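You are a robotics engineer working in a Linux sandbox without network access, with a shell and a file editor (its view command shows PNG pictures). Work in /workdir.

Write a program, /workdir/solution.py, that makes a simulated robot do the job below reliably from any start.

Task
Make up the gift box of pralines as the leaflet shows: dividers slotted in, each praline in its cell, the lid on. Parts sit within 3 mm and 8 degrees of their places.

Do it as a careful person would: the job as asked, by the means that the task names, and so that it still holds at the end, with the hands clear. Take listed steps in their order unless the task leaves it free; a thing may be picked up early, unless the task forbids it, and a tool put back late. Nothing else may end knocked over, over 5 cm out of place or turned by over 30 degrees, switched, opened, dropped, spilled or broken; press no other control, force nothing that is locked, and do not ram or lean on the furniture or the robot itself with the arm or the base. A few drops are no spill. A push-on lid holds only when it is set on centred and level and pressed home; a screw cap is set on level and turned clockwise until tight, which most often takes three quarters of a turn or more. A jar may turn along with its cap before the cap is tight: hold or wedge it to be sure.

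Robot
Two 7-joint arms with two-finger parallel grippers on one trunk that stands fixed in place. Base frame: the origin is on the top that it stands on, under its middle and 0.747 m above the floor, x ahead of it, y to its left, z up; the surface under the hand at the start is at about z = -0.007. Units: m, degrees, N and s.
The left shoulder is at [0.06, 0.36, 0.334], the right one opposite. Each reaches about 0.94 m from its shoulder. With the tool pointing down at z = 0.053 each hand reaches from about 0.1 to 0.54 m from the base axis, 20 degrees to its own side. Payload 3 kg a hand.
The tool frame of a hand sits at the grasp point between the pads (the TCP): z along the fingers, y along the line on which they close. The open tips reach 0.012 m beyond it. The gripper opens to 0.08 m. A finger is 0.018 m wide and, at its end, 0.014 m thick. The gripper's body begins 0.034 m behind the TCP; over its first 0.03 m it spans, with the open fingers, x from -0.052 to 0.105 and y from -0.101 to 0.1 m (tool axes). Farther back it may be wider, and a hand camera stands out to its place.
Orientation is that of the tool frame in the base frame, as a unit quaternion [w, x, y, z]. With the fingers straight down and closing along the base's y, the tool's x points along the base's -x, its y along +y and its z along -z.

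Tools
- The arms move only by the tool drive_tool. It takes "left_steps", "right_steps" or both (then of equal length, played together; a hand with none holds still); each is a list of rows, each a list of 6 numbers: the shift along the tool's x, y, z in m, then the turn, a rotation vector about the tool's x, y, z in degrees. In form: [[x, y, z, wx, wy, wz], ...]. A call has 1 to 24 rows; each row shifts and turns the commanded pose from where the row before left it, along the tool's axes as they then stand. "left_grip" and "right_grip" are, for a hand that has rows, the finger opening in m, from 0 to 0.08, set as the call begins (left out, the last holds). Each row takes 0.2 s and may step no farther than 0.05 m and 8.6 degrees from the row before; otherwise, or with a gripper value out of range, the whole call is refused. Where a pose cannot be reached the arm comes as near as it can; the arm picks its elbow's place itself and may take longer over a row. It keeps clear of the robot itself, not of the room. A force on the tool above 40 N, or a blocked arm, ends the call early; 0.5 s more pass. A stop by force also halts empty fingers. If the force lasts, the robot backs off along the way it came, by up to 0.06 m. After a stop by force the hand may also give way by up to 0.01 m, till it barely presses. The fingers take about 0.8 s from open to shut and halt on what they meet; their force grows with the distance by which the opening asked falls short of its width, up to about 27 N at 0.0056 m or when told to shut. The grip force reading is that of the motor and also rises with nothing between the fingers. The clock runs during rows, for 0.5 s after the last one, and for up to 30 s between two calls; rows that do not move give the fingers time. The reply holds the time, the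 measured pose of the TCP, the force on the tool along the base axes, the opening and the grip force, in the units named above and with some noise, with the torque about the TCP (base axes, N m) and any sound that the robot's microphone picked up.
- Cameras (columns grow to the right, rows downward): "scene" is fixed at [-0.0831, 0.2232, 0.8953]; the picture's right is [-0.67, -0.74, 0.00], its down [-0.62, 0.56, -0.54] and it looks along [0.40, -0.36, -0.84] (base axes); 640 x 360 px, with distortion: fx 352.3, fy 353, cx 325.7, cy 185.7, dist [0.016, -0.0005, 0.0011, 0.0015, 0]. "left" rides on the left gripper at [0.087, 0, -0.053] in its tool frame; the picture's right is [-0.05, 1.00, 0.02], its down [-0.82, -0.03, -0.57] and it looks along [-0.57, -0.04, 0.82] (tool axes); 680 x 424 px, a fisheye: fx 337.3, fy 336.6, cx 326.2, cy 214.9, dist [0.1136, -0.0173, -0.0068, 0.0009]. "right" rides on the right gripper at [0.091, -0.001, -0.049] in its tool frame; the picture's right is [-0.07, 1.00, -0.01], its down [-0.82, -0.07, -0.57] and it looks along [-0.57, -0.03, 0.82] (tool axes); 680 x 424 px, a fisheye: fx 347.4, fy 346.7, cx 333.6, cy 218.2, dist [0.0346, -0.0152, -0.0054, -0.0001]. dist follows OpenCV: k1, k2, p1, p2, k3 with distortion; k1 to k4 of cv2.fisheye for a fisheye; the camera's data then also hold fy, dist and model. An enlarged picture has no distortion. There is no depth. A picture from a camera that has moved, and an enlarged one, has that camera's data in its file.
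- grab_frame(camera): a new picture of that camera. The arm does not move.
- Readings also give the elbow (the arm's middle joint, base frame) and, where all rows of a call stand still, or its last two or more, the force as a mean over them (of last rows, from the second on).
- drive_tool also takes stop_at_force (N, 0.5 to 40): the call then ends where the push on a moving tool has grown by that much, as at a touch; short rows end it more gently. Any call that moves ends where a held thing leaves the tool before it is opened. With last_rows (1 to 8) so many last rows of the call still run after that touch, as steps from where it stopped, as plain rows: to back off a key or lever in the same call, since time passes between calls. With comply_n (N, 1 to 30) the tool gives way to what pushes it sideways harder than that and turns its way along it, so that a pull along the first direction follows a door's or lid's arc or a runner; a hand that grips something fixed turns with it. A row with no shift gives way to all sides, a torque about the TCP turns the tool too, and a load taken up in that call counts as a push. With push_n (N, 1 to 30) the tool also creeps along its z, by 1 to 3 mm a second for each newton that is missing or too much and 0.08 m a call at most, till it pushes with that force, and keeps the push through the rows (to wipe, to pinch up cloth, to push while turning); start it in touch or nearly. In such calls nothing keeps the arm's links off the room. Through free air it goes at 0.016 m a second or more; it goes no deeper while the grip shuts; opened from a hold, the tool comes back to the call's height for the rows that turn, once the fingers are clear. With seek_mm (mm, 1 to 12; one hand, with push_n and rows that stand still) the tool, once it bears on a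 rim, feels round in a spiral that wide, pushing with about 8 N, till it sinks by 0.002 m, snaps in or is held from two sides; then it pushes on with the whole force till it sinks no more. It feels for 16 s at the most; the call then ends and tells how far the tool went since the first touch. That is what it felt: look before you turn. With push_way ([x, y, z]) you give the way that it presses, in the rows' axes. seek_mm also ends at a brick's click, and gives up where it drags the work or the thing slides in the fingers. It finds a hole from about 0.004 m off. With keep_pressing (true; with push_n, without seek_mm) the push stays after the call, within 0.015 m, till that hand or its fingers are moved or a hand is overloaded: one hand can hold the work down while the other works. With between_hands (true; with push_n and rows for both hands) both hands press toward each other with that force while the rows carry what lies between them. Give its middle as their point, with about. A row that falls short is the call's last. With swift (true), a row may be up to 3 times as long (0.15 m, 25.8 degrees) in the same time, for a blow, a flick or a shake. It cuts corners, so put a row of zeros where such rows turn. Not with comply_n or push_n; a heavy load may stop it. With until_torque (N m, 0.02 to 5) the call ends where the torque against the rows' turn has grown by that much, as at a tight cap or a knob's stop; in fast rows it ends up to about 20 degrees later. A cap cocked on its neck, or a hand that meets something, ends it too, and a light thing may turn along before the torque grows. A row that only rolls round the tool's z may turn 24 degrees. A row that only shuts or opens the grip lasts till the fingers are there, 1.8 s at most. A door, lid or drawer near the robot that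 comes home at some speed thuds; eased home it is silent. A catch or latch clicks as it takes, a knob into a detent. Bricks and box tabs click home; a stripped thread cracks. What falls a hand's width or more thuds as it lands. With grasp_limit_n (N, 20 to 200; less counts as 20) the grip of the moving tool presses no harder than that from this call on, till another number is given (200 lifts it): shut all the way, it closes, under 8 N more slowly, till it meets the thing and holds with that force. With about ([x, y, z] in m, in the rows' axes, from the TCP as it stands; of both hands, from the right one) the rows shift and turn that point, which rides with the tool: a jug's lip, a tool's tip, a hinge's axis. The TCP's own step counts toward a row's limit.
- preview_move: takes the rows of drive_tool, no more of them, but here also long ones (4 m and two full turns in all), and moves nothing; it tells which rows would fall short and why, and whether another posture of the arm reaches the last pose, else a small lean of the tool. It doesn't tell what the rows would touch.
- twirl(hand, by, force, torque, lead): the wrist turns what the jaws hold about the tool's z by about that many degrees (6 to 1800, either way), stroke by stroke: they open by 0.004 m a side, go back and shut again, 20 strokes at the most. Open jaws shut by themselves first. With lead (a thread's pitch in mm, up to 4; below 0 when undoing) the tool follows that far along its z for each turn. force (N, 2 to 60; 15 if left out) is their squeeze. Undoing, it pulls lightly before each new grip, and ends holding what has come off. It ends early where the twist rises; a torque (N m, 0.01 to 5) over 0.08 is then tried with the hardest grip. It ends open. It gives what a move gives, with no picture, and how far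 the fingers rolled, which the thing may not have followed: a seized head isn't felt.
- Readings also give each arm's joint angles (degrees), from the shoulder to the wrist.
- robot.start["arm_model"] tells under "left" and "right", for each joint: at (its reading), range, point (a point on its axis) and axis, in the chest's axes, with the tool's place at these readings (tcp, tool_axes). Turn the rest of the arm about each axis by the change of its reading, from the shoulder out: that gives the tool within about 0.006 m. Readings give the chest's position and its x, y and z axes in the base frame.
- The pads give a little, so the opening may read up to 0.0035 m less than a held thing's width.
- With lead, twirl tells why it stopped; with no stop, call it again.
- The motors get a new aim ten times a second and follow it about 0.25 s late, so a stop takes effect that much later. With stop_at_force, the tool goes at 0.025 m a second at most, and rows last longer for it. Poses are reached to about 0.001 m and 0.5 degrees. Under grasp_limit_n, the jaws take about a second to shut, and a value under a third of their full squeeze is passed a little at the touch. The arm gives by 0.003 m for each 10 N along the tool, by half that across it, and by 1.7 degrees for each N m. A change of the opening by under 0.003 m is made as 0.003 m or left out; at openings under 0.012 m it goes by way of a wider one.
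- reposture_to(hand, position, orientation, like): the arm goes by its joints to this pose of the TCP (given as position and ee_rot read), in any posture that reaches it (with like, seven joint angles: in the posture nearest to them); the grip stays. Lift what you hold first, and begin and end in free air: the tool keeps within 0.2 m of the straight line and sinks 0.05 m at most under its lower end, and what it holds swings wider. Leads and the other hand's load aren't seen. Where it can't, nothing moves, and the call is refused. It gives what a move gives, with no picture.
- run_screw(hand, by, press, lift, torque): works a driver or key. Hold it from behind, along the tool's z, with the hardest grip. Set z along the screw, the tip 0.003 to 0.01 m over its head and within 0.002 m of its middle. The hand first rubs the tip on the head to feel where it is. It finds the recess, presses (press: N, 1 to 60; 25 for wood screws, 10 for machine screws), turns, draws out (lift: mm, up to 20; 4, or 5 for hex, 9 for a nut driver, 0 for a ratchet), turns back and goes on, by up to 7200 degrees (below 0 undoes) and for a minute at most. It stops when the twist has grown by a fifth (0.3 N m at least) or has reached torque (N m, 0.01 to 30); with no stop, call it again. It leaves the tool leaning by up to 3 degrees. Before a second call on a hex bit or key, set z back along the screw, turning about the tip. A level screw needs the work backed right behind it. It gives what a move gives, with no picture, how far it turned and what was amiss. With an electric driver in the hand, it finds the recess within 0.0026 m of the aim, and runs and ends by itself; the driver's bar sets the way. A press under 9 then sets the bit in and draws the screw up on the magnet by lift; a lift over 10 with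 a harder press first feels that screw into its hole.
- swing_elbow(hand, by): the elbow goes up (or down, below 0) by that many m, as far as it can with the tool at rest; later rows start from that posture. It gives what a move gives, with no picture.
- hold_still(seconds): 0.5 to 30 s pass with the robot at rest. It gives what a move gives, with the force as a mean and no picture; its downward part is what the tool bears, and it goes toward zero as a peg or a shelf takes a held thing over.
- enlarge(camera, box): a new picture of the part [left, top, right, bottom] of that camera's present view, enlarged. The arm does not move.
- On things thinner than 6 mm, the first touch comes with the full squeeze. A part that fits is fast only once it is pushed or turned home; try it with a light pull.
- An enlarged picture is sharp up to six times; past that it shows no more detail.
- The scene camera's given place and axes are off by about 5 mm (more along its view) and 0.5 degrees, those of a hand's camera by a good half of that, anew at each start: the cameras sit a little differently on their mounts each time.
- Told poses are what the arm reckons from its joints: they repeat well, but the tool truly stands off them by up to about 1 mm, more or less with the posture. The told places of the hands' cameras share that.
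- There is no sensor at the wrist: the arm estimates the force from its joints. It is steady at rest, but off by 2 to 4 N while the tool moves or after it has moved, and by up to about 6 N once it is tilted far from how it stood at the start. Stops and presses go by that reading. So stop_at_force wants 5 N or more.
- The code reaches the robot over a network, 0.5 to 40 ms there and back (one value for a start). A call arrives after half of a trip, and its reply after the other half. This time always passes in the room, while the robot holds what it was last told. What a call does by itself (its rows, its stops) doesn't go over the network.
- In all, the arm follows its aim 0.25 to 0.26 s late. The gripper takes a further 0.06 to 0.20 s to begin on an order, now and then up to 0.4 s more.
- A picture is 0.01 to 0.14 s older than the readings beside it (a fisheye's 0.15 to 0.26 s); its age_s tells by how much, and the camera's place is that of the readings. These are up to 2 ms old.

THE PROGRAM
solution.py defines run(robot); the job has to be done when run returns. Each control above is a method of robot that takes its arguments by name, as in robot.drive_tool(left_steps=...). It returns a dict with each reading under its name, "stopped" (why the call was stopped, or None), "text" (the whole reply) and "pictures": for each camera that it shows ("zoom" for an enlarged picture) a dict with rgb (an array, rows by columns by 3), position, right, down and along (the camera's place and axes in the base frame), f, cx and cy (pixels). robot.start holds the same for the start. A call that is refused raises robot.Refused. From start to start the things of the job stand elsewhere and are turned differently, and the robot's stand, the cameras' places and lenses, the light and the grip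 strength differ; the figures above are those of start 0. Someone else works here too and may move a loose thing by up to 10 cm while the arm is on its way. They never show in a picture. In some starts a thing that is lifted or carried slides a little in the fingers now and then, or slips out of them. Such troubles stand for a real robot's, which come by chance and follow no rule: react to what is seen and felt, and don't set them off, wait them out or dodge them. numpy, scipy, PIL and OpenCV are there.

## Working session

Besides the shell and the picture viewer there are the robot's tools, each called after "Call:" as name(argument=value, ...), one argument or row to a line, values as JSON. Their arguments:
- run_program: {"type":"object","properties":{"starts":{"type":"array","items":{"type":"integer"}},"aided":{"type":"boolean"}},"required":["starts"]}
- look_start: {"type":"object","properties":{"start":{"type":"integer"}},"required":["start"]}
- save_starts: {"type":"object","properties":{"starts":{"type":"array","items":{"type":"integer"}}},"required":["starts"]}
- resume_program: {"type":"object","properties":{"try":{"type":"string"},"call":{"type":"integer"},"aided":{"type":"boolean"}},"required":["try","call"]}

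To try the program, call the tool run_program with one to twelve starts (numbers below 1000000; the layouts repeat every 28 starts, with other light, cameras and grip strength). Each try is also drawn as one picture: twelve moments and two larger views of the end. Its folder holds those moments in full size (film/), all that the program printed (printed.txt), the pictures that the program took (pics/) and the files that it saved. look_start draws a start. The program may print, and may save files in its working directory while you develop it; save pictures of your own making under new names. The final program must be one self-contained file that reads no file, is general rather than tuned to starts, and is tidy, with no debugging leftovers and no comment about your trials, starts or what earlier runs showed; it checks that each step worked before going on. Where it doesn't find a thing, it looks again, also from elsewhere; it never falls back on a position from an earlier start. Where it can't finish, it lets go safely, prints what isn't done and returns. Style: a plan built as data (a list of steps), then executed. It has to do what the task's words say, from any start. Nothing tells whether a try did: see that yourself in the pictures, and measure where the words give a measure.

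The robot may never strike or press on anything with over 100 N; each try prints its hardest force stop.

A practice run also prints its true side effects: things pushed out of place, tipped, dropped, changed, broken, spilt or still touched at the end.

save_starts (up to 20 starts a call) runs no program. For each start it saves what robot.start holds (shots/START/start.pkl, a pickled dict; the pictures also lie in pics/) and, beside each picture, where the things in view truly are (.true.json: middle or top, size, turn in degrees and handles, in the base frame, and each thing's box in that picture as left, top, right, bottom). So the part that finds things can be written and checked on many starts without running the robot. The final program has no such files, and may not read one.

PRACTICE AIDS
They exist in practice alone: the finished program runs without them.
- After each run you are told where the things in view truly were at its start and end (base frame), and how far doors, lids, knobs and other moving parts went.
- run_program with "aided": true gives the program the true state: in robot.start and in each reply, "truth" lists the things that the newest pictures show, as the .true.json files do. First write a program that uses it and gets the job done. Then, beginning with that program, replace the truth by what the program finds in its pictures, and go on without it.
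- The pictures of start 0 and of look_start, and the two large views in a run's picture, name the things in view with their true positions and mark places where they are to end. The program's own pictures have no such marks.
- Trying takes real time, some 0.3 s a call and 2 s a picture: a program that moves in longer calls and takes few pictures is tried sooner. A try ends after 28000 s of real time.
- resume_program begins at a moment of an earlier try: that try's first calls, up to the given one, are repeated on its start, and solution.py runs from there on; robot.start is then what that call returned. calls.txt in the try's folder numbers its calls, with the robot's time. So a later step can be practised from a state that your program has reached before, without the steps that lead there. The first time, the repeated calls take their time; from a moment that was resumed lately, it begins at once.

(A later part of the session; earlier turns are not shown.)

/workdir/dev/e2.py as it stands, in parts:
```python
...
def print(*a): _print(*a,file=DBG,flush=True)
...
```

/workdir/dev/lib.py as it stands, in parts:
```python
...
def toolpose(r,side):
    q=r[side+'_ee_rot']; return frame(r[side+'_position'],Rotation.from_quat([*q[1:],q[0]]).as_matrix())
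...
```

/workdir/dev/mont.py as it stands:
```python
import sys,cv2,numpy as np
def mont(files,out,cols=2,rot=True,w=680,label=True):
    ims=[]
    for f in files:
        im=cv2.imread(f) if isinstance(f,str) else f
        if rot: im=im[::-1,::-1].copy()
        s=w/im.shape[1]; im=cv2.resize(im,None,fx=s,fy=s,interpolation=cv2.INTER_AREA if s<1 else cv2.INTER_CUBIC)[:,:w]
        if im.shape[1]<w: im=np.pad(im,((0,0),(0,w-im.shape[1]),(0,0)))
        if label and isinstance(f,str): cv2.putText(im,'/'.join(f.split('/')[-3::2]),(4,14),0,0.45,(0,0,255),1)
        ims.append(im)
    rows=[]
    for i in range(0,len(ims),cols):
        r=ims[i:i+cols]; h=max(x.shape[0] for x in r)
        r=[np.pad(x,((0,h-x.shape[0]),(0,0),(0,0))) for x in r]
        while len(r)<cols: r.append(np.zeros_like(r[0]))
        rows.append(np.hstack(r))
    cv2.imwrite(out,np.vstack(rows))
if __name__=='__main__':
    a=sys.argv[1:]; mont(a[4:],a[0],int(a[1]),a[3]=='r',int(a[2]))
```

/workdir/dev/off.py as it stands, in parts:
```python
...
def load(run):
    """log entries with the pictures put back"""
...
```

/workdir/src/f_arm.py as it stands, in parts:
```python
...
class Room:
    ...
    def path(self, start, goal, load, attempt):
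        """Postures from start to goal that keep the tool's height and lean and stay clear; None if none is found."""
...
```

```bash
cd /workdir; cat src/a_geom.py src/b_shot.py src/c_track.py src/d_shapes.py src/e_find.py
```

```text
"""Make up the gift box of pralines: dividers slotted in, pralines in their cells, the lid on."""
import itertools
from collections import namedtuple

import cv2
import numpy as np
from scipy.linalg import block_diag
from scipy.optimize import least_squares, linear_sum_assignment
from scipy.spatial.transform import Rotation

MM = 0.001


# ---------------------------------------------------------------- poses (4 x 4 matrices)

def dot(a, b):
    return np.einsum("...i,...i->...", a, b)


def length(v):
    return np.sqrt(dot(v, v))


def unit(v):
    return v / np.maximum(length(v), 1e-12)[..., None]


def spin(axis, degrees):
    a = np.radians(np.asarray(degrees, float))
    i, j = (axis + 1) % 3, (axis + 2) % 3
    m = np.zeros(a.shape + (3, 3))
    m[..., axis, axis] = 1
    m[..., i, i] = m[..., j, j] = np.cos(a)
    m[..., j, i] = np.sin(a)
    m[..., i, j] = -np.sin(a)
    return m


def frame(place=(0, 0, 0), axes=np.eye(3)):
    pose = np.eye(4)
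    pose[:3, :3], pose[:3, 3] = axes, place
    return pose


def flat(x, y, z, yaw=0.0):
    return frame((x, y, z), spin(2, yaw))


def turned(axis, degrees):
    return frame(axes=spin(axis, degrees))


def nudge(step):
    """The pose of a shift (m) and a rotation vector (degrees)."""
    return frame(step[:3], cv2.Rodrigues(np.radians(np.asarray(step[3:6], float)))[0])


def step_of(pose):
    return np.r_[pose[:3, 3], Rotation.from_matrix(pose[:3, :3]).as_rotvec(degrees=True)]


def inverse(pose):
    return frame(-pose[:3, :3].T @ pose[:3, 3], pose[:3, :3].T)


def carry(pose, points):
    return np.asarray(points) @ pose[:3, :3].T + pose[:3, 3]


def raised(pose, height):
    return frame((0, 0, height)) @ pose


def yaw_of(pose):
    return np.degrees(np.arctan2(pose[1, 0], pose[0, 0]))


def tilt_of(pose):
    return np.degrees(np.arccos(np.clip(pose[2, 2], -1, 1)))


def apart(a, b):
    """Distance and angle between two poses."""
    step = step_of(inverse(a) @ b)
    return length(step[:3]), length(step[3:])


DOWN = turned(1, 180)


# ---------------------------------------------------------------- pictures

TONES = np.array([[0.33, 1.0, 0.5], [0.5, -1.0, 0.5], [0.17, 0.0, -1.0]], np.float32)
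BRIGHT, RED, YELLOW = np.eye(3)
ANY = np.zeros(3)


def pierced(eye, points, blocks):
    """Which of the sight lines from the eye to the points pass through a block [low, high]."""
    hit = np.zeros(points.shape[:-1], bool)
    sight = points - eye
    limit = 1 - 0.6 * MM / length(sight)
    pace = 1 / np.where(sight == 0, 1e-12, sight)
    for low, high in blocks:
        a, b = (low - eye) * pace, (high - eye) * pace
        enter, leave = np.minimum(a, b).max(-1), np.maximum(a, b).min(-1)
        hit |= (enter < leave) & (leave > 0) & (enter < limit)
    return hit


def gripper_blocks(opening):
    finger = np.array([[[-11, -1, -8], [11, 16, 14]], [[-11, 5, -20], [11, 30, -4]],
                       [[-13, 15, -36], [13, 48, -14]]]) * MM + [0, opening / 2, 0]
    return np.vstack([finger, finger * [1, -1, 1], np.array([[[-52, -101, -64], [34, 101, -32]]]) * MM])


def told_camera(picture):
    axes = np.column_stack([picture[k] for k in ("right", "down", "along")])
    return frame(picture["position"], Rotation.from_matrix(axes).as_matrix())


class Shot:
    """A picture as log brightness, redness and yellowness, with its camera and what blocks its view."""

    def __init__(self, picture, tool, mount, opening):
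        self.camera = tool @ mount
        self.eye, self.tool, self.opening = self.camera[:3, 3], tool, opening
        self.focal = np.array([picture["f"], picture.get("fy", picture["f"])])
        self.middle = np.array([picture["cx"], picture["cy"]])
        self.fisheye = picture.get("dist")
        self.smooth = cv2.GaussianBlur(np.asarray(picture["rgb"], np.float32), (0, 0), 0.6)
        self.tones = np.log(self.smooth + 25) @ TONES
        self.screens = [(tool, gripper_blocks(opening))]

    def pixels(self, points):
        local = carry(inverse(self.camera), points)
        if self.fisheye is None:
            return local[..., :2] / np.maximum(local[..., 2:], 1e-3) * self.focal + self.middle
        angle = np.minimum(np.arctan2(length(local[..., :2]), local[..., 2]), 1.5)
        bent = angle * np.polyval([*self.fisheye[::-1], 1], angle ** 2)
        return unit(local[..., :2]) * bent[..., None] * self.focal + self.middle

    def sample(self, pixels, image=None):
        image = self.tones if image is None else image
        grid = pixels.astype(np.float32).reshape(len(pixels), -1, 2)
        values = cv2.remap(image, grid, None, cv2.INTER_CUBIC, borderMode=cv2.BORDER_REPLICATE)
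        return values.reshape(pixels.shape[:-1] + image.shape[2:])

    def sees(self, points, screens=()):
        pixels = self.pixels(points)
        seen = ((pixels > 3) & (pixels < np.array(self.tones.shape[1::-1]) - 4)).all(-1)
        seen &= unit(points - self.eye) @ self.camera[:3, 2] > 0.55
        for pose, blocks in [*self.screens, *screens]:
            back = inverse(pose)
            seen[seen] = ~pierced(carry(back, self.eye), carry(back, points[seen]), blocks)
        return seen

    def plan(self, low, high, z, pitch):
        """The picture laid on a level plane: its points, their tones and which of them are seen."""
        x, y = np.meshgrid(np.arange(low[0], high[0], pitch), np.arange(low[1], high[1], pitch))
        points = np.stack([x, y, np.full_like(x, z)], -1)
        spread = 0.35 * pitch * self.focal[0] / max(self.eye[2] - z, 0.05)
        return points, self.sample(self.pixels(points), cv2.GaussianBlur(self.tones, (0, 0), spread)), self.sees(points)


# ---------------------------------------------------------------- fitting shapes to pictures
# A shape is a function of the eye's place that gives short pieces of edge, one a row: the piece's
# middle, its run, and the tone that is greater on its left as the eye sees it.

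Fit = namedtuple("Fit", "pose scale score share doubt marks")


def edges(corners, tone, closed=False, pitch=4 * MM):
    corners = np.asarray(corners, float)
    pieces = []
    for a, b in zip(corners, np.roll(corners, -1, 0) if closed else corners[1:]):
        count = max(1, round(length(b - a) / pitch))
        middles = a + np.outer((np.arange(count) + 0.5) / count, b - a)
        pieces.append(np.hstack([middles, np.tile(np.r_[(b - a) / count, tone], (count, 1))]))
    return np.vstack(pieces)


def outline(eye, corners, tone, pitch=4 * MM):
    """The outline of a convex body, with the body on its left."""
    along = unit(corners.mean(0) - eye)
    right = unit(np.cross(along, [0.31, 0.95, 0.02]))
    sight = corners - eye
    view = np.column_stack([sight @ right, sight @ np.cross(along, right)]) / np.maximum(sight @ along, MM)[:, None]
    order = cv2.convexHull(1000 * view.astype(np.float32), clockwise=True, returnPoints=False)[:, 0]
    return edges(corners[order], tone, True, pitch)


def rectangle(x, y, z):
    return np.array([[x, y, z], [-x, y, z], [-x, -y, z], [x, -y, z]])


def corners_of(block):
    return np.array(list(itertools.product(*np.transpose(block))))


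def unhidden(eye, pieces, blocks):
    return pieces[~pierced(eye, pieces[:, :3], blocks)]


def toned(steps, tones):
    """How far steps in tone go the expected way; where none is expected, any way counts."""
    return np.where(tones.any(-1), dot(steps, tones), 0.7 * length(steps))


def edge_profiles(shot, middles, runs, tones, reach):
    """Edge strength across each piece (0 but at its peaks) and the peaks' offsets, in pixels."""
    normals = unit(runs[:, ::-1] * [1, -1])
    across = np.arange(-reach - 2, reach + 3)
    grid = middles[:, None] + across[:, None] * normals[:, None]
    colour = sum(shot.sample(grid + k * runs[:, None], shot.smooth) for k in (-0.375, -0.125, 0.125, 0.375)) / 4
    slope = ((colour[:, 2:] - colour[:, :-2]) / (cv2.GaussianBlur(colour, (17, 1), 4)[:, 1:-1] + 25)) @ TONES
    step = toned(slope, tones[:, None])
    before, here, after = step[:, :-2], step[:, 1:-1], step[:, 2:]
    peak = (here > before) & (here >= after) & (here > 0)
    offsets = across[2:-2] + np.where(peak, 0.5 * (after - before) / np.maximum(2 * here - before - after, 1e-6), 0)
    return normals, np.where(peak, here ** 2 / (here ** 2 + 0.05 ** 2), 0), offsets


def likeliest_move(shot, middles, runs, flow, tones):
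    """A narrowing random search for the move, in standard deviations, that lays most pieces on edges."""
    dice = np.random.default_rng(0)
    some = dice.permutation(len(middles))[:200]
    middles, flow, tones = middles[some], flow[some], tones[some]
    normals = unit(runs[some, ::-1] * [1, -1]).astype(np.float32)
    span = np.sqrt(dot(flow, flow).sum(1).mean())
    best, spread = np.zeros((1, 7)), 1.3
    while spread * span > 1.5:
        width = max(0.8, 0.12 * spread * span)
        soft = cv2.GaussianBlur(shot.tones, (0, 0), 0.7 * width)
        moves = np.vstack([best, best[dice.integers(len(best), size=1200)] + spread * dice.normal(size=(1200, 7))])
        places = (middles + np.tensordot(moves, flow, (1, 1))).astype(np.float32)
        left, right = (cv2.remap(soft, places + np.float32(k) * normals, None, cv2.INTER_LINEAR, borderMode=cv2.BORDER_REPLICATE)
                       for k in (width, -width))
        step = toned(left - right, tones)
        merit = (step / (np.abs(step) + 0.15)).mean(1) - 0.001 * dot(moves, moves)
        best, spread = moves[np.argsort(-merit)[:25]], 0.62 * spread
    return best[0]


def track(shot, shape, pose, scale, slack, screens=()):
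    """Fit a shape near a pose; slack is the doubt in its shift (m), its turn (degrees) and its scale."""
    slack, move = np.asarray(slack, float), np.zeros(7)

    def placed(points, move):
        return carry(pose @ nudge(move * slack), points * scale * (1 + move[6] * slack[6]))

    for stage in range(3):
        pieces = shape(carry(inverse(pose @ nudge(move * slack)), shot.eye) / scale)
        seen = shot.sees(placed(pieces[:, :3], move), screens)
        pieces = pieces[seen]
        if len(pieces) < 8:
            return Fit(pose, scale, 0.0, 0.0, slack, None)
        points, tones = pieces[:, :3], pieces[:, 6:].astype(np.float32)
        middles = shot.pixels(placed(points, move))
        runs = 10 * (shot.pixels(placed(points + 0.1 * pieces[:, 3:6], move)) - middles)
        flow = 100 * np.stack([shot.pixels(placed(points, move + 0.01 * e)) - middles for e in np.eye(7)], 1)
        if stage == 0:
            move = likeliest_move(shot, middles, runs, flow, tones)
            continue
        normals, strength, offsets = edge_profiles(shot, middles, runs, tones, 10)
        rates, change = dot(flow, normals[:, None]), np.zeros(7)
        for width in (3.0, 2.5, 2.0, 1.5, 1.2, 1.2)[stage - 1:]:
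            support = strength * np.exp(-0.5 * ((offsets - (rates @ change)[:, None]) / width) ** 2)
            weights, found = support.max(1), offsets[np.arange(len(pieces)), support.argmax(1)]
            stiffness = rates.T @ (0.3 * weights[:, None] * rates) + np.eye(7)
            change = np.linalg.solve(stiffness, rates.T @ (0.3 * weights * found) - move)
        move = move + change
    return Fit(pose @ nudge(move * slack), scale * (1 + move[6] * slack[6]), weights.mean(), seen.mean(),
               slack * np.sqrt(np.diag(np.linalg.inv(stiffness))), (points, middles + found[:, None] * normals, normals, weights))


def search(shot, stencil, z, around, span, yaws=range(0, 180, 4)):
    """Likely level poses of a thing from its top view: stencil lists (x0, x1, y0, y1, yellowness) in mm."""
    pitch, half = 3 * MM, 56
    points, tones, seen = shot.plan(np.subtract(around[:2], span + half * pitch), np.add(around[:2], span + half * pitch), z, pitch)
    if seen.sum() < 500:
        return []
    seen = seen.astype(np.float32)
    image = (tones[..., 2] - np.median(tones[seen > 0, 2])) * seen
    y, x = np.mgrid[-3 * half:3 * half + 1, -3 * half:3 * half + 1]
    drawn = np.zeros(x.shape + (2,), np.float32)
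    for x0, x1, y0, y1, value in stencil:
        drawn[(x >= x0) & (x <= x1) & (y >= y0) & (y <= y1)] = value, 1
    drawn = cv2.GaussianBlur(drawn, (0, 0), 2.5)

    def summed(a, b):
        return cv2.matchTemplate(a, np.ascontiguousarray(b), cv2.TM_CCORR)

    found = []
    for yaw in yaws:
        copy = cv2.warpAffine(drawn, cv2.getRotationMatrix2D((3 * half, 3 * half), -yaw, 1), x.shape)[::3, ::3]
        pattern, area = copy[..., 0], copy[..., 1]
        count = np.maximum(summed(seen, area), 1)
        a, b = summed(image, area) / count, summed(seen, pattern) / count
        spread = np.abs(summed(image ** 2, area) / count - a * a) * np.abs(summed(seen, pattern ** 2) / count - b * b)
        likeness = (summed(image, pattern) / count - a * b) / np.sqrt(spread + 0.0005) * (count / area.sum()) ** 0.3
        _, merit, _, (column, row) = cv2.minMaxLoc(likeness)
        found.append((merit, *points[row + half, column + half, :2], yaw))
    return sorted(found, reverse=True)


# ---------------------------------------------------------------- the things, at their usual size
# A thing's frame lies under its middle, with x along its length. Their common scale is measured.

def block(x, y, low, high):
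    return np.array([[-x, -y, low], [x, y, high]]) * MM


def both_ways(blocks):
    return np.vstack([blocks, blocks * [-1, -1, 1]])


TIP = 12.4 * MM
RIM, FLOOR, CELL = 17.2 * MM, 3.6 * MM, 40 * MM
FLANGE, WALL = block(130.8, 50.8, 0, 3.8), block(126.65, 46.65, 3.8, 17.2)
BOX_SIDES = both_ways(np.array([[[120, -46, 3], [126, 46, 16.5]], [[-126, 40, 3], [126, 46, 16.5]]]) * MM)
BOX_STENCIL = [(-145, 145, -64, 64, 0), (-128, 128, -48, 48, 1), (-118, 118, -38, 38, 0.2)]
LONG, SHORT = block(123.3, 1.5, 0, 13.4), block(43.3, 1.5, 0, 13.4)
BOARD = block(118.5, 66, 0, 7.4)
RACK_SEATS = [flat(0, 54.6 * MM, 7.4 * MM)] + [flat(k * 38.1 * MM, -18.2 * MM, 7.4 * MM, 90) for k in range(-2, 3)]
RACK_STENCIL = [(-135, 135, -82, 82, 0), (-118, 118, -66, 66, 0.4)]
LID = block(130.5, 50.4, 0, 32.4)
KNOT, BOW = block(12, 6, 33.4, 51), block(11, 39, 33.4, 54.5)
LID_STENCIL = [(-150, 150, -70, 70, 1), (-132, 132, -52, 52, 0), (-11, 11, -52, 52, 1.2)]
TRAY_FLOOR = 4 * MM
PRALINE = block(13, 13, 0, 25.7)
LEAFLET_FACE = turned(0, 60)
LEAFLET = np.array([[-200, 0, -4], [200, 287, 0]]) * MM


def box_outline(eye):
    lip = edges(rectangle(119.8, 39.7, 15.9) * MM, -YELLOW, True)
    return np.vstack([outline(eye, corners_of(WALL), YELLOW),
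                      unhidden(eye, outline(eye, corners_of(FLANGE), -YELLOW), [WALL]),
                      lip[np.cross(lip[:, 3:6], eye - lip[:, :3])[:, 2] < 0],
                      unhidden(eye, edges(rectangle(119.8, 39.85, 4.5) * MM, -YELLOW, True), BOX_SIDES)])


def box_shape(eye):
    """From nearby the box also shows a dark seam between its wall and its liner."""
    return np.vstack([box_outline(eye), edges(rectangle(124.8, 44.8, 17.4) * MM, -BRIGHT, True),
                      edges(rectangle(123.95, 43.95, 17.4) * MM, BRIGHT, True)])


def divider_shape(body, seat=np.eye(4)):
    return lambda eye: outline(eye, carry(seat, corners_of(body)), YELLOW, 2 * MM)


def rack_shape(filled):
    dividers = [divider_shape(SHORT if k else LONG, RACK_SEATS[k]) for k in filled]
    return lambda eye: np.vstack([outline(eye, corners_of(BOARD), YELLOW), *(shape(eye)[::2] for shape in dividers)])


def rack_stencil(filled):
    bars = [np.sort(carry(RACK_SEATS[k], SHORT if k else LONG), 0) / MM for k in filled]
    return RACK_STENCIL + [(low[0] - 1, high[0] + 1, low[1] - 1, high[1] + 1, 1) for low, high in bars]


def lid_shape(eye):
    side = np.sign(eye[1]) if abs(eye[1]) > 60 * MM else 0
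    band = np.array([[10.8, -50.4, 1], [10.8, -50.4, 32.4], [10.8, -44, 32.4]]) * MM
    ribbon = np.vstack([edges(band * [x, y, 1], x * y * RED, pitch=2 * MM) for x in (1, -1) for y in (1, -1)])
    return np.vstack([unhidden(eye, outline(eye, corners_of(LID), -0.6 * (YELLOW + BRIGHT)), [BOW]),
                      unhidden(eye, ribbon, [LID, BOW])])


def rings(*sizes):
    a = np.radians(np.arange(0, 360, 12))
    return np.vstack([np.column_stack([r * np.cos(a), r * np.sin(a), np.full_like(a, z)]) for r, z in sizes]) * MM


# A flavour's tones against the white of the fingers, then those of its topping against the rest.
FLAVOURS = {"white": (0.04, 0.01, 0.07, -0.98, 0.11, 0.16), "dark": (-1.3, 0.15, 0.14, 1.13, -0.02, 0.31),
            "pistachio": (-0.32, -0.12, 0.46, -0.43, -0.08, 0.09), "cherry": (-1.22, 1.17, 0.49, 0, 0, 0),
            "orange": (-0.43, 0.44, 0.67, -0.77, 0.09, -0.03), "milk": (-0.8, 0.38, 0.36, 0.9, -0.36, -0.3)}
CUP, SWEET, TOPPING = rings((12, 0), (13.9, 9)), rings((12.45, 9), (12.45, 19.1), (7.8, 23)), rings((3.55, 25))


def praline_shape(topping=ANY):
    def shape(eye):
        pieces = [unhidden(eye, outline(eye, CUP, -BRIGHT), [block(9, 9, 10, 23)]), outline(eye, SWEET, ANY)]
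        return np.vstack(pieces + ([] if topping is None else [outline(eye, TOPPING, topping)[::2]]))
    return shape


def leaflet_shape(eye):
    drawings = [(-145, 180, -11), (-48, 180, -11), (48, 177, -11), (145, 178, -11), (-48, 54, -11), (48, 65, -11), (145, 60, 0)]
    return np.vstack([edges(carry(LEAFLET_FACE @ flat(0, 143.5 * MM, 0), rectangle(200, 143.5, 0) * MM), BRIGHT - YELLOW, True, 15 * MM),
                      *(edges(carry(LEAFLET_FACE @ flat(x * MM, y * MM, 0, yaw), rectangle(42, 17, 0) * MM), -BRIGHT, True, 12 * MM)
                        for x, y, yaw in drawings)])


def pads_shape(opening):
    lines = [([[8.85, 9.6, -5.67], [8.85, 9.6, 9.54], [8.85, 1, 9.54]], -BRIGHT),
             ([[8.85, 13.1, 9.54], [8.85, 10.1, 9.54]], BRIGHT),
             ([[8.85, 1, -5.67], [8.85, 7.5, -5.67]], ANY),
             ([[-8.85, 1, -5.67], [-8.85, 7.5, -5.67]], ANY),
             ([[-8.85, 8.74, -5.67], [8.85, 8.74, -5.67]], -BRIGHT)]
    pad = np.vstack([edges(np.array(line) * MM + [0, opening / 2, 0], tone, pitch=0.7 * MM) for line, tone in lines])
    return lambda eye: np.vstack([pad, pad * [1, -1, 1, -1, 1, -1, 1, 1, 1]])


# ---------------------------------------------------------------- finding things anew

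def best_of(fits):
    return max(fits, key=lambda fit: fit.score * np.sqrt(fit.share), default=Fit(None, 1.0, 0.0, 0.0, None, None))


def find_flat(shot, stencil, shape, height, table, scale, around, span, full_turn=False):
    """The best fit of a level thing anywhere within span of a place."""
    guesses = []
    for _, x, y, yaw in search(shot, stencil, table + height, around, span, range(0, 360 if full_turn else 180, 4)):
        guess = flat(x, y, table, yaw)
        if len(guesses) < 3 and all(np.any(np.greater(apart(guess, other), (0.02, 15))) for other in guesses):
            guesses.append(guess)
    return best_of(track(shot, shape, guess, scale, [0.004, 0.004, 0.004, 0.3, 0.3, 2, 0.02]) for guess in guesses)


def find_leaflet(shot, table):
    fits = [track(shot, leaflet_shape, flat(x, y, table, -90), 1.05, [0.05, 0.04, 0, 0, 0, 12, 0.04])
            for x in (0.46, 0.58) for y in np.arange(-0.5, 0.3, 0.1)]
    fits = sorted(fits, key=lambda fit: -fit.score * fit.share)[:4]
    return best_of(track(shot, leaflet_shape, fit.pose, fit.scale, [0.015, 0.015, 0.003, 0.3, 0.3, 4, 0.07]) for fit in fits)


def round_spots(shot, z, around, span):
    """Places on a level plane that have edges all round at a praline's radius."""
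    points, tones, seen = shot.plan(np.subtract(around[:2], span), np.add(around[:2], span), z, 2 * MM)
    slopes = [cv2.Sobel(tones, -1, *axis) for axis in ((1, 0), (0, 1))]
    merit = np.zeros(seen.shape)
    for a in np.radians(np.arange(0, 360, 22.5)):
        step = length(np.cos(a) * slopes[0] + np.sin(a) * slopes[1])
        edge = cv2.dilate(seen * step ** 2 / (step ** 2 + 0.5), np.ones((3, 3)))
        merit += np.roll(edge, np.rint([-6.5 * np.sin(a), -6.5 * np.cos(a)]).astype(int), (0, 1)) / 16
    merit = cv2.GaussianBlur(merit, (0, 0), 1)
    peaks = (merit == cv2.dilate(merit, np.ones((15, 15)))) & (merit > 0.5) & seen
    return points[peaks][np.argsort(-merit[peaks])][:30]


def flavour_of(shot, fit):
    """The flavour whose colours are nearest to a praline's, and how far off they are."""
    fingers = np.array([[8.85 * MM, side * (shot.opening / 2 + y * MM), z * MM]
                        for side in (1, -1) for y, z in ((12, -4), (12, 0), (12, 4), (14, -9), (18, -14))])
    white, shoulder, top = (np.median(shot.sample(shot.pixels(points)), 0) for points in (
        carry(shot.tool, fingers), carry(fit.pose, fit.scale * rings((6.5, 23.3), (9, 22), (11, 20.2))),
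        carry(fit.pose, fit.scale * rings((0.7, 25.4), (1.6, 25.4)))))
    misses = {}
    for flavour, tones in FLAVOURS.items():
        spread = [0.22, 0.06, 0.1, 0.15, 0.08, 0.1] + np.abs(tones) * [0, 0.2, 0.25, 0.1, 0.1, 0.2]
        spread[3:] += 0 if tones[3] else 0.5
        misses[flavour] = length((np.r_[shoulder - white, top - shoulder] - tones) / spread)
    return min(misses.items(), key=lambda item: item[1])


def find_pralines(shot, floor, scale, around, span):
    """Standing pralines as (flavour, pose), the surest first."""
    found = []
    for x, y, _ in round_spots(shot, floor + 12 * MM, around, span):
        fit = best_of(track(shot, praline_shape(topping), flat(x, y, floor), scale, [0.003, 0.003, 0.001, 0, 0, 0, 0.01])
                      for topping in (ANY, None))
        flavour, miss = flavour_of(shot, fit)
        if fit.score - 0.07 * miss > 0.45 and fit.share > 0.7:
            found.append((fit.score - 0.07 * miss, flavour, fit.pose))
    return [entry[1:] for entry in sorted(found, key=lambda entry: -entry[0])]
```

```bash
cd /workdir; cat src/f_arm.py; cat dev/hook.py dev/log.py dev/lib.py mk.sh; sed -n 145,152p runs/011_start27/calls.txt | cut -c1-300
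```

```text
# ---------------------------------------------------------------- the arms' postures and paths

SHOULDER = np.array([0.06, -0.36, 0.334])
UPPER, CRANK, FORE, WRIST, TOOL = 0.316, 0.0825, 0.384, 0.088, 0.207
LIMITS = np.array([[-164, 164], [-99, 99], [-164, 164], [6, 174], [-164, 164], [-33, 179], [-209, 119]], float)
MIRROR = {"right": np.array([1.0, 1, 1]), "left": np.array([1.0, -1, 1])}

# Balls (x, y, z, radius in mm) that cover each link of the right arm, and the robot's fixed parts.
LINK_BALLS = [np.array(balls) * MM for balls in (
    [(0, -80, 0, 60), (0, -30, 0, 60), (0, -40, -60, 60), (0, 0, -120, 60), (0, 0, -170, 60)],
    [(0, 30, 0, 60), (0, 80, 0, 60), (0, 40, 60, 60), (0, 0, 120, 60), (0, 0, 170, 60)],
    [(-82, 0, -100, 60), (-50, 30, -40, 55), (0, 60, 0, 55), (0, 20, 0, 55)],
    [(-80, 0, 95, 60), (0, -20, 0, 55), (0, -60, 0, 55), (-50, -30, 40, 55)],
    [(0, 0, -220, 60), (0, 50, -180, 50), (0, 80, -130, 35), (0, 90, -70, 35), (0, 70, 0, 55)],
    [(0, 0, 0, 50), (-85, 0, 10, 48), (-85, 0, -40, 50)],
    [(0, 0, -135, 47), (0, -70, -120, 25), (90, 0, -56, 20), (55, 0, -75, 15), (-40, 0, -70, 20),
     *((0, y, z, 29) for y in (-75, -40, 0, 40, 75) for z in (-85, -62))])]
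FIXED_BALLS = np.array([*((x, y, z, r) for x, z, r in ((55, 40, 76), (60, 100, 63), (-20, 50, 85)) for y in (360, -360)),
                        (0, 0, 30, 50), (45, 0, 90, 30),
                        *((-11 * k, 0, 120 + 50 * k, 33) for k in range(12))]) * MM
NO_BALLS = np.zeros((0, 4))


def links(side, q):
    """Frames (origin, axes) of the turret, upper arm, elbow, forearm, wrist and tool."""
    q = np.asarray(q, float)
    r1 = spin(2, q[..., 0])
    r2 = r1 @ spin(1, q[..., 1])
    r3 = r2 @ spin(2, q[..., 2])
    r4 = r3 @ spin(1, q[..., 3])
    r5 = r4 @ spin(2, q[..., 4])
    r6 = r5 @ spin(1, q[..., 5])
    r7 = r6 @ spin(2, q[..., 6])
    shoulder = np.broadcast_to(SHOULDER, r1.shape[:-1])
    elbow = shoulder + r3 @ [CRANK, 0, UPPER]
    wrist = elbow + r4 @ [-CRANK, 0, FORE]
    tcp = wrist + r6 @ [-WRIST, 0, TOOL]
    m = MIRROR[side]
    return [(p * m, r * np.outer(m, m)) for p, r in
            ((shoulder, r1), (shoulder, r2), (elbow, r3), (elbow, r4), (wrist, r5), (wrist, r6), (tcp, r7))]


def postures(side, p, r, last):
    """Joint angles [branch, len(last), 7] that give the pose with the given last joints; nan where none."""
    m = MIRROR[side]
    p, r = p * m, r * np.outer(m, m)
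    r6 = r @ spin(2, -last)
    reach = p - r6 @ [-WRIST, 0, TOOL] - SHOULDER
    a, b = np.hypot(UPPER, CRANK), np.hypot(FORE, CRANK)
    found = []
    with np.errstate(invalid="ignore"):
        q4 = np.degrees(np.arccos((dot(reach, reach) - a * a - b * b) / (2 * a * b))
                        + np.arctan2(CRANK, UPPER) + np.arctan2(CRANK, FORE))
        in4 = spin(1, -q4) @ [CRANK, 0, UPPER] + [-CRANK, 0, FORE]
        in6 = np.einsum("...ji,...j->...i", r6, reach)
        for sign in (1, -1):
            q6 = np.degrees(sign * np.arccos(in4[..., 2] / np.hypot(in6[..., 0], in6[..., 2]))
                            - np.arctan2(in6[..., 0], in6[..., 2]))
            in5 = np.einsum("...ij,...j->...i", spin(1, q6), in6)
            q5 = np.degrees(np.arctan2(0, in4[..., 0]) - np.arctan2(in5[..., 1], in5[..., 0]))
            r3 = r6 @ spin(1, -q6) @ spin(2, -q5) @ spin(1, -q4)
            for s in (1, -1):
                q1 = np.degrees(np.arctan2(s * r3[..., 1, 2], s * r3[..., 0, 2]))
                q2 = s * np.degrees(np.arccos(np.clip(r3[..., 2, 2], -1, 1)))
                q3 = np.degrees(np.arctan2(s * r3[..., 2, 1], -s * r3[..., 2, 0]))
                found.append(np.stack([q1, q2, q3, q4, (q5 + 180) % 360 - 180, (q6 + 107) % 360 - 107, last + 0 * q4], -1))
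    return np.array(found)


def tool_pose(side, q):
    return frame(*links(side, q)[-1])


def jacobian(side, q):
    """Shift (m) and turn (rad) of the tool for a radian of each joint."""
    frames = links(side, q)
    columns = []
    for (origin, axes), k in zip(frames, (2, 1, 2, 1, 2, 1, 2)):
        axis = axes[..., k] * (MIRROR[side][1] if k == 2 else 1)
        columns.append(np.concatenate([np.cross(axis, frames[-1][0] - origin), axis], -1))
    return np.stack(columns, -1)


def risen(side, q, height):
    """The postures that the least turning of the joints gives as the tool goes straight up."""
    for _ in range(5):
        q = q + np.degrees(np.linalg.pinv(jacobian(side, q))[..., 2] * height / 5)
    return q


def slack_of(q):
    return np.minimum(q - LIMITS[:, 0], LIMITS[:, 1] - q)


def balls_of(side, q, load=NO_BALLS):
    groups = [*LINK_BALLS[:-1], np.vstack([LINK_BALLS[-1], load * [*MIRROR[side], 1]])]
    middles = [origin[..., None, :] + (group[:, :3] * MIRROR[side]) @ np.swapaxes(axes, -1, -2)
               for (origin, axes), group in zip(links(side, q), groups)]
    return np.concatenate(middles, -2), np.vstack(groups)[:, 3]


class Room:
    """What one arm has to keep clear of: the robot, the table and the blocks (pose, [low, high]) on it."""

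    def __init__(self, side, other_posture, table, blocks):
        self.side, self.table = side, table
        middles, radii = balls_of("left" if side == "right" else "right", other_posture)
        self.balls = np.vstack([np.column_stack([middles, radii]), FIXED_BALLS])
        self.blocks = [(inverse(pose @ frame(body.mean(0))), np.ptp(body, axis=0) / 2) for pose, body in blocks]

    def gaps(self, q, load=NO_BALLS):
        """The free space round each ball of the arm and its load."""
        middles, radii = balls_of(self.side, q, load)
        moving, hand = middles[..., 10:, :], middles[..., 22:, :]
        gaps = (length(moving[..., None, :] - self.balls[:, :3]) - self.balls[:, 3]).min(-1)
        gaps = np.minimum(gaps, moving[..., 2] - self.table)
        for back, half in self.blocks:
            beyond = np.abs(carry(back, moving)) - half
            gaps = np.minimum(gaps, length(np.maximum(beyond, 0)) + np.minimum(beyond.max(-1), 0))
        own = (length(hand[..., None, :] - middles[..., None, :10, :]) - radii[:10]).min(-1)
        gaps[..., 12:] = np.minimum(gaps[..., 12:], own)
        return gaps - radii[10:]

    def stances(self, pose, rise):
        """Postures with the tool so far over a pose that can go straight down to it, and their awkwardness."""
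        q = postures(self.side, pose[:3, 3], pose[:3, :3], np.arange(-200.0, 112, 4)).reshape(-1, 7)
        q = q[(slack_of(np.nan_to_num(q, nan=999)) > 4).all(1)]
        ends = np.stack([q, risen(self.side, q, rise)])
        slack, gap = slack_of(ends).min(0), self.gaps(ends).min((0, 2))
        agility = np.linalg.svd(jacobian(self.side, ends) * np.repeat([1, 0.3], 3)[:, None], compute_uv=False)[..., -1].min(0)
        cost = (3 * (np.maximum(1 - slack / [30, 25, 30, 12, 30, 20, 25], 0) ** 2).sum(1)
                + 6 * np.maximum(1 - gap / 0.03, 0) ** 2 + 6 * np.maximum(1 - agility / 0.08, 0) ** 2)
        fine = (slack.min(1) > 3) & (gap > 0.004) & (agility > 0.025)
        return ends[1, fine], cost[fine]

    def path(self, start, goal, load, attempt):
        """Postures from start to goal that keep the tool's height and lean and stay clear; None if none is found."""
        count = int(np.clip(np.abs(goal - start).max() / 10 + 4, 4, 24))
        share = np.linspace(0, 1, count + 1)[:, None]
        way = start + share * (goal - start)
        way += np.sin(np.pi * share) * np.random.default_rng(attempt).normal(size=7) * min(12 * attempt, 45)
        ends = np.array([np.r_[tool_pose(self.side, q)[2]] for q in (start, goal)])
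        wanted = (ends[0] + share * (ends[1] - ends[0]))[1:-1, None]
        given = self.gaps(way[[0, -1]], load).min(0)
        margin = np.minimum(given, 0.035)

        def faults(q):
            place, axes = links(self.side, q)[-1]
            bearing = (np.concatenate([axes[..., 2, :], place[..., 2:]], -1) - wanted) * [20, 20, 20, 150]
            return np.concatenate([bearing, 900 * np.maximum(margin - self.gaps(q, load), 0),
                                   2.5 * np.maximum(8 - slack_of(q), 0)], -1)

        inner = count - 1
        springs = np.kron(2 * np.eye(inner) - np.eye(inner, k=1) - np.eye(inner, k=-1), np.eye(7))
        for _ in range(40):
            tried = faults(way[1:-1, None] + 0.05 * np.eye(8, 7, -1))
            rates = (tried[:, 1:] - tried[:, :1]) / 0.05
            stiffness = springs + block_diag(*(rates @ np.swapaxes(rates, 1, 2) + 0.3 * np.eye(7)))
            pull = np.diff(way, 2, axis=0) - dot(rates, tried[:, :1])
            step = np.linalg.solve(stiffness, pull.ravel()).reshape(-1, 7)
            way[1:-1] += 0.7 * step * min(1, 12 / np.abs(step).max(initial=1e-9))
            if np.abs(step).max() < 0.3:
                break
        dense = np.vstack([way[:-1] + k * np.diff(way, axis=0) for k in (0.25, 0.5, 0.75, 1)])
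        clear = (self.gaps(dense, load) > np.minimum(given - 0.004, 0.008)).all() and slack_of(way[1:]).min() > 2
        return way if clear else None


def corners_on(way):
    """The few postures of a path between which it is nearly straight."""
    first = 0
    for last in range(2, len(way)):
        stretch = way[first:last + 1]
        if np.ptp(stretch, axis=0).max() > 40 or np.abs(stretch - np.linspace(way[first], way[last], len(stretch))).max() > 1:
            first = last - 1
            yield way[first]
    yield way[-1]




# ======== dev hooks
import pickle, time, traceback
_DBG=open('dbg.txt','w')
def dbg(*a): print(*a,file=_DBG,flush=True)
def _ps(f): return 'p %s yaw %.2f tilt %s s %.4f score %.2f share %.2f doubt %s'%((f.pose[:3,3]*1000).round(1),yaw_of(f.pose),np.degrees(f.pose[:2,2]).round(2),f.scale,f.score,f.share,(f.doubt*[1e3,1e3,1e3,1,1,1,100]).round(2)[:6])
np.set_printoptions(suppress=True,linewidth=200,precision=4)
_track,_run,_L=track,run,[None]
def track(shot,shape,pose,scale,slack,screens=()):
    import sys
    f=_track(shot,shape,pose,scale,slack,screens); fr=sys._getframe(1)
    while fr.f_code.co_name in ('<genexpr>','<listcomp>','best_of'): fr=fr.f_back
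    who=fr.f_code.co_name
    if not who.startswith('find_'):
        dbg('   #%d'%(_L[0]._n-1),who,_ps(f))
        with open('fits.pkl','ab') as o: pickle.dump((_L[0]._n-1,who,pose,scale,slack,tuple(f),shot.camera,shot.tool,shot.opening),o)
    return f
def _wrap(cls,name):
    old=getattr(cls,name)
    def new(self,*a,**k):
        dbg('#%d %s %s'%(_L[0]._n,name,' '.join(getattr(x,'name',None) or x.kind for x in a if isinstance(x,(Step,Part)))),'cpu %.0f'%time.process_time())
        try: r=old(self,*a,**k)
        except Setback as e:
            dbg('!! #%d %s: %s'%(_L[0]._n-1,name,e)); raise
        if name=='survey': dbg('scale %.4f table %.4f'%(self.scale,self.table),'leaflet',_ps(self.leaflet),[p.name[:2] for p in self.loose])
        if name=='choose': dbg('   ',r[1].side,r[0].pose[:3,3],'lean %.0f'%np.degrees(np.arcsin(r[2][2,0])),r[3].round())
        return r
    setattr(cls,name,new)
for _n in ('survey','pick','place','choose','relocate','verify','recover','stand_up','search_for','regrip','seat_lid'):
    if hasattr(Job,_n): _wrap(Job,_n)
def run(robot):
    _L[0]=robot=Logged(robot)
    try: _run(robot)
    except Setback as e:
        print('SETBACK',e)
        for c in ('left','right','scene'): robot.grab_frame(camera=c)
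        robot.hold_still(seconds=2)
        for c in ('left','right','scene'): robot.grab_frame(camera=c)
    dbg('END cpu %.0f'%time.process_time())
import pickle
class Logged:
    def __init__(s,robot):
        s._r=robot; s.start=robot.start; s.Refused=robot.Refused; s.log=[]; s._n=0
        s._add('start',{},robot.start)
    def _add(s,name,kw,r):
        r=dict(r); r['pictures']={c:{k:v for k,v in p.items() if k!='rgb'} for c,p in r.get('pictures',{}).items()}
        with open('log.pkl','ab') as f: pickle.dump((s._n,name,kw,r),f)
        s._n+=1
    def __getattr__(s,name):
        def call(**kw):
            try: r=getattr(s._r,name)(**kw)
            except s.Refused as e:
                s._add(name,kw,{'refused':str(e)}); raise
            s._add(name,kw,r); return r
        return call
import os; os.environ['OMP_NUM_THREADS']=os.environ['OPENBLAS_NUM_THREADS']='1'
import sys,glob,os,pickle,time
sys.path.insert(0,'/workdir/dev')
from off import load, rgb
from mont import mont
for _f in sorted(glob.glob('/workdir/src/*.py')): exec(compile(open(_f).read(),_f,'exec'))
np.set_printoptions(suppress=True,linewidth=170,precision=4)
def toolpose(r,side):
    q=r[side+'_ee_rot']; return frame(r[side+'_position'],Rotation.from_quat([*q[1:],q[0]]).as_matrix())
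def shot(p,corr=np.eye(4)):
    rgb(p); s=p['cam']; t=toolpose(p['last'],s); return Shot(p,t,corr@inverse(t)@told_camera(p),p['last'][s+'_opening'])
def survey(i):
    L,P=load(glob.glob(f'/workdir/runs/00[678]_start{112+i}')[0]); return list({(t['name'],tuple(t['centre'])):t for e in L for t in e[3].get('truth',[])}.values()),[P[k] for k in sorted(P)]
def tonepic(t):
    return np.clip(np.exp(t@np.linalg.inv(TONES))-25,0,255).astype(np.uint8)[...,::-1].copy()
def label(im,s): cv2.putText(im,str(s),(4,14),0,0.45,(0,0,255),1); return im
def overlay(s,fits,k=2,rot=True):
    im=cv2.resize(np.clip(s.smooth,0,255).astype(np.uint8)[...,::-1],None,fx=k,fy=k,interpolation=cv2.INTER_CUBIC)
    for f in fits:
        if f.marks is None: continue
        uv=s.pixels(carry(f.pose,f.marks[0]*f.scale))
        for u,w in zip(uv,f.marks[3]): cv2.circle(im,tuple(((u+.5)*k*16-8).astype(int).tolist()),16,(0,255,0) if w>.5 else (255,0,255),-1,cv2.LINE_AA,4)
    return im[::-1,::-1].copy() if rot else im
def ps(f): return 'p %s yaw %.2f tilt %s s %.4f score %.2f doubt %s'%((f.pose[:3,3]*1000).round(1),yaw_of(f.pose),np.degrees(f.pose[:2,2]).round(2),f.scale,f.score,(f.doubt*[1e3,1e3,1e3,1,1,1,100]).round(2))
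if os.path.exists('/workdir/v/a.png'): os.remove('/workdir/v/a.png')
def fitdims(views,make,dims,fixed,rounds=3,mirror=(0,1),pw=1.0):
    """views: (shot,pose,scale,slack); dims name->mm, the name starts with its axis"""
    dims=dict(dims); free=[k for k in dims if k not in fixed]
    for it in range(rounds):
        sh=make(dims); fits=[track(s,sh,p,sc,sl) for s,p,sc,sl in views]
        n=len(free); H=np.eye(n)*pw; g=np.zeros(n)
        for (s,p,sc,sl),f in zip(views,fits):
            if f.marks is None: continue
            pts,uv,nr,w=f.marks
            def res(d,m):
                q=pts.copy()
                for k,x in zip(free,d):
                    a='xyz'.index(k[0])
                    for sg in ((1,-1) if a in mirror else (1,)): q[np.abs(pts[:,a]*1000-sg*dims[k])<1e-6,a]+=sg*x*MM
                return dot(s.pixels(carry(f.pose@nudge(m*np.array(sl)),q*f.scale*(1+m[6]*sl[6])))-uv,nr)
            r=res(np.zeros(n),np.zeros(7))
            A=np.stack([(res(.01*e,np.zeros(7))-r)*100 for e in np.eye(n)],1); B=np.stack([(res(np.zeros(n),.01*e)-r)*100 for e in np.eye(7)],1)
            Wb=B*w[:,None]; Wa=A*w[:,None]; K=np.linalg.inv(B.T@Wb+np.eye(7))
            H+=A.T@Wa-Wa.T@B@K@Wb.T@A; g+=Wa.T@r-Wa.T@B@K@Wb.T@r
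        d=-np.linalg.solve(H,g)
        for k,x in zip(free,d): dims[k]+=x
    sd=np.sqrt(np.diag(np.linalg.inv(H)))
    print(' '.join('%s=%.2f(%.2f)'%(k,dims[k],e) for k,e in zip(free,sd)),'score',np.round([f.score for f in fits],2))
    return dims,fits
def back(s,uv,z,pose=np.eye(4)):
    r=least_squares(lambda p: s.pixels(np.r_[p,z])-uv, s.eye[:2]+s.camera[:2,2]*.1); return carry(inverse(pose),np.r_[r.x,z])
cd /workdir; cat src/*.py > solution.py; if [ "$1" != final ]; then cat dev/log.py dev/hook.py >> solution.py; fi; python -m pyflakes solution.py 2>/dev/null; python -c "import ast;ast.parse(open('solution.py').read())"
145 148.9 s grab_frame
146 149.7 s drive_tool
147 150.4 s drive_tool
148 151.2 s drive_tool
149 151.9 s drive_tool
150 152.6 s drive_tool
151 152.6 s grab_frame
152 152.7 s grab_frame
```

```bash
cd /workdir; cat dev/off.py; cat > dev/calls.py <<'EOF'
"""calls.py run first last : short print of calls"""
from lib import *
run=glob.glob('runs/'+sys.argv[1]+'*')[0]; a,b=int(sys.argv[2]),int(sys.argv[3])
L,P=load(run)
for n,name,kw,r in L:
    if not a<=n<=b: continue
    if 'refused' in r: print(n,name,'REFUSED',r['refused'][:150]); continue
    if 'left_position' not in r: print(n,name,kw.get('camera')); continue
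    s=kw.get('hand') or ('left' if 'left_steps' in kw else 'right')
    rows=np.array(kw.get(s+'_steps',np.zeros((0,6))))
    T=toolpose(r,s)
    print(n,name[:5],s[0],len(rows),(rows.sum(0)*[1e3,1e3,1e3,1,1,1]).round(1) if len(rows) else '',{k[-5:]:round(v,4) for k,v in kw.items() if isinstance(v,(int,float))},'->',(T[:3,3]*1e3).round(1),'F',np.round(r[s+'_force'],0),'o',r[s+'_opening'],(r['stopped'] or '')[:60], np.round(r[s+'_joint angles']) if len(sys.argv)>4 else '')
EOF
python dev/calls.py 011 140 150 j; python dev/calls.py 011 118 137
```

```text
import pickle,glob,os,sys,cv2,numpy as np
from scipy.spatial.transform import Rotation as Rot
np.set_printoptions(suppress=True,linewidth=170,precision=4)
def load(run):
    """log entries with the pictures put back"""
    L=[]
    with open(f'{run}/log.pkl','rb') as f:
        while True:
            try: L.append(pickle.load(f))
            except EOFError: break
    files=sorted([f for f in glob.glob(f'{run}/pics/*.png') if not os.path.basename(f).startswith('000')],key=lambda f:int(os.path.basename(f).split('_')[0]))
    k=0; out={}
    last=None
    for n,name,kw,r in L:
        if 'left_position' in r: last=r
        for c,p in r.get('pictures',{}).items():
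            if name=='start': p['file']=f'{run}/pics/000_{c}.png'
            elif k<len(files):
                p['file']=files[k]; k+=1
                p['cam']=kw['camera']; p['reply']=r; p['last']=last; p['n']=n; out[int(os.path.basename(p['file']).split('_')[0])]=p
    return L,out
def rgb(p):
    if 'rgb' not in p: p['rgb']=cv2.imread(p['file'])[:,:,::-1].copy()
    return p['rgb']
def proj(p,X):
    c=(X-p['position'])@np.array([p['right'],p['down'],p['along']]).T
    return c[...,:2]/c[...,2:]*p['f']+[p['cx'],p['cy']]
def crop(p,x0,y0,w,h,s=4,grid=10):
    im=cv2.resize(rgb(p)[y0:y0+h,x0:x0+w,::-1],None,fx=s,fy=s,interpolation=cv2.INTER_CUBIC)
    for x in range((x0//grid+1)*grid,x0+w,grid):
        X=int((x-x0+.5)*s); cv2.line(im,(X,0),(X,6),(255,255,0)); 
        if x%(2*grid)==0: cv2.putText(im,str(x),(X-10,18),0,.35,(255,255,0))
    for y in range((y0//grid+1)*grid,y0+h,grid):
        Y=int((y-y0+.5)*s); cv2.line(im,(0,Y),(6,Y),(255,255,0))
        if y%(2*grid)==0: cv2.putText(im,str(y),(8,Y+4),0,.35,(255,255,0))
    return im
140 repos r 0  {} -> [390.9 369.4  63.7] F [-3.  2.  2.] o 0.0197  [ 59.  65.  17.  61. -50.  53. -95.]
141 repos r 0  {} -> [354.9 401.2  63.8] F [-1.  2. -1.] o 0.0197  [ 70.  71.   9.  48. -47.  60. -84.]
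142 drive r 2 [ 0.6 -0.9 -0.3  0.1 -0.   0.1] {} -> [354.6 402.4  64.8] F [-2.  2.  1.] o 0.0197  [ 70.  71.   9.  48. -47.  60. -84.]
143 grab_frame right
144 drive r 3 [-12.2   0.2  21.3  -0.1  -0.2   0.2] {} -> [355.4 402.4  40.2] F [-1. -1.  2.] o 0.0197  [ 60.  80.  35.  43. -73.  67. -80.]
145 grab_frame right
146 drive r 6 [-10.9   0.1  17.4  -0.1   0.2  -0.3] {'force': 10} -> [355.4 402.5  40.5] F [-1. -1.  2.] o 0.0197  [ 60.  80.  35.  43. -73.  67. -80.]
147 drive r 6 [-11.1   0.2  17.6  -0.1   0.2  -0.3] {'force': 10} -> [355.4 402.5  40.4] F [-1. -1.  2.] o 0.0197  [ 60.  80.  35.  43. -73.  67. -80.]
148 drive r 6 [-11.    0.2  17.5  -0.1   0.2  -0.3] {'force': 10} -> [355.4 402.5  40.4] F [-1. -1.  2.] o 0.0197  [ 60.  80.  35.  43. -73.  67. -80.]
149 drive r 6 [-11.    0.2  17.5  -0.1   0.2  -0.3] {'force': 10} -> [355.4 402.5  40.4] F [-1. -1.  2.] o 0.0197  [ 60.  80.  35.  43. -73.  67. -80.]
150 drive r 6 [-11.    0.2  17.5  -0.1   0.2  -0.3] {'force': 10} -> [355.4 402.5  40.4] F [-1. -1.  2.] o 0.0197  [ 60.  80.  35.  43. -73.  67. -80.]
118 drive r 3 [-0.9 -0.5 24.9 -0.5 -0.1 -0.3] {} -> [357.8 363.1  38.1] F [-2.  0.  2.] o 0.0197  
119 grab_frame right
120 drive r 5 [ 0.8 -0.1 19.4  0.1  0.1  0.2] {'force': 10} -> [358.1 363.8  18.6] F [-2. -1.  3.] o 0.0197  
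121 drive r 2 [ 0.4  0.6 -0.1  0.  -0.1 -0.2] {'force': 10} -> [358.7 362.7  18.8] F [-2. -0.  2.] o 0.0197  
122 drive r 1 [0. 0. 0. 0. 0. 0.] {'mit_n': 200, '_grip': 0.0} -> [358.7 362.8  18.7] F [-2. -0.  2.] o 0.0027  
123 drive r 6 [  0.2  -0.  -45.    0.    0.    0. ] {} -> [359.  363.   63.2] F [-2.  1.  1.] o 0.0027  
124 grab_frame right
125 repos r 0  {} -> [361.1 264.   64.6] F [-3.  1.  0.] o 0.0027  
126 repos r 0  {} -> [304.4 125.1  64.5] F [-3.  1.  2.] o 0.0027  
127 repos r 0  {} -> [286.4  93.6  63.9] F [-3. -1.  1.] o 0.0027  
128 drive r 3 [-3.9  8.1  4.4  0.3  0.1 -0.1] {} -> [294.5  88.6  59.3] F [-5.  1.  2.] o 0.0027  
129 grab_frame right
130 drive r 4 [-0.5  0.  24.6 -1.   0.5  0.4] {} -> [294.5  88.1  35.4] F [-1.  1.  2.] o 0.0027  
131 grab_frame right
132 drive r 2 [-0.1 -0.1  3.6 -0.4 -0.3  0.5] {} -> [294.7  88.1  31.9] F [-1.  2.  3.] o 0.0027  
133 drive r 2 [-0.  -0.2  0.1 -0.1  0.1  0.1] {} -> [294.7  88.1  32. ] F [-1.  2.  3.] o 0.0027  
134 drive r 8 [-0.3 -0.7 18.1 -0.1 -0.   0.1] {'force': 7} -> [294.5  88.2  14.9] F [-2.  2.  2.] o 0.0027 stopped in row 8 (right hand): the force on the tool changed 
135 drive r 1 [0. 0. 0. 0. 0. 0.] {'_grip': 0.0127} -> [294.5  88.1  14.8] F [-2.  2.  2.] o 0.0129  
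136 drive r 6 [  0.7   1.3 -45.    0.    0.    0. ] {} -> [294.5  87.3  59.5] F [-2.  2. -0.] o 0.0129  
137 grab_frame right
```

```bash
cd /workdir; cat > /tmp/x.py <<'EOF'
import sys; sys.path.insert(0,'dev')
from lib import *
L,P=load('runs/011_start27')
for n in (144,146):
    t=L[n][3]['text']; print([l[:400] for l in t.split('\n') if not l.startswith(('left_','right_','chest','t:'))][:3], list(L[n][3].keys()))
EOF
python /tmp/x.py
```

```text
["right joints allow a turn about the tool's z of: [60.0, -130.0]"] ['stopped', 'text', 't', 'left_position', 'left_ee_rot', 'left_force', 'left_torque', 'left_opening', 'left_finger_force', 'left_joint angles', 'left_elbow', 'right_position', 'right_ee_rot', 'right_force', 'right_torque', 'right_opening', 'right_finger_force', 'right_joint angles', 'right_elbow', "right joints allow a turn about the tool's z of", 'chest position', 'chest axes', 'truth', 'pictures']
["right hand out of reach, approached as far as the arm can: row 1 (row 1: the arm would meet the robot's body; short by 0.004 m and 0.0 degrees)", "right joints allow a turn about the tool's z of: [0.0, -130.0]"] ['stopped', 'text', 't', 'left_position', 'left_ee_rot', 'left_force', 'left_torque', 'left_opening', 'left_finger_force', 'left_joint angles', 'left_elbow', 'right_position', 'right_ee_rot', 'right_force', 'right_torque', 'right_opening', 'right_finger_force', 'right_joint angles', 'right_elbow', 'right hand out of reach, approached as far as the arm can', "right joints allow a turn about the tool's z of", 'chest position', 'chest axes', 'truth', 'pictures']
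```

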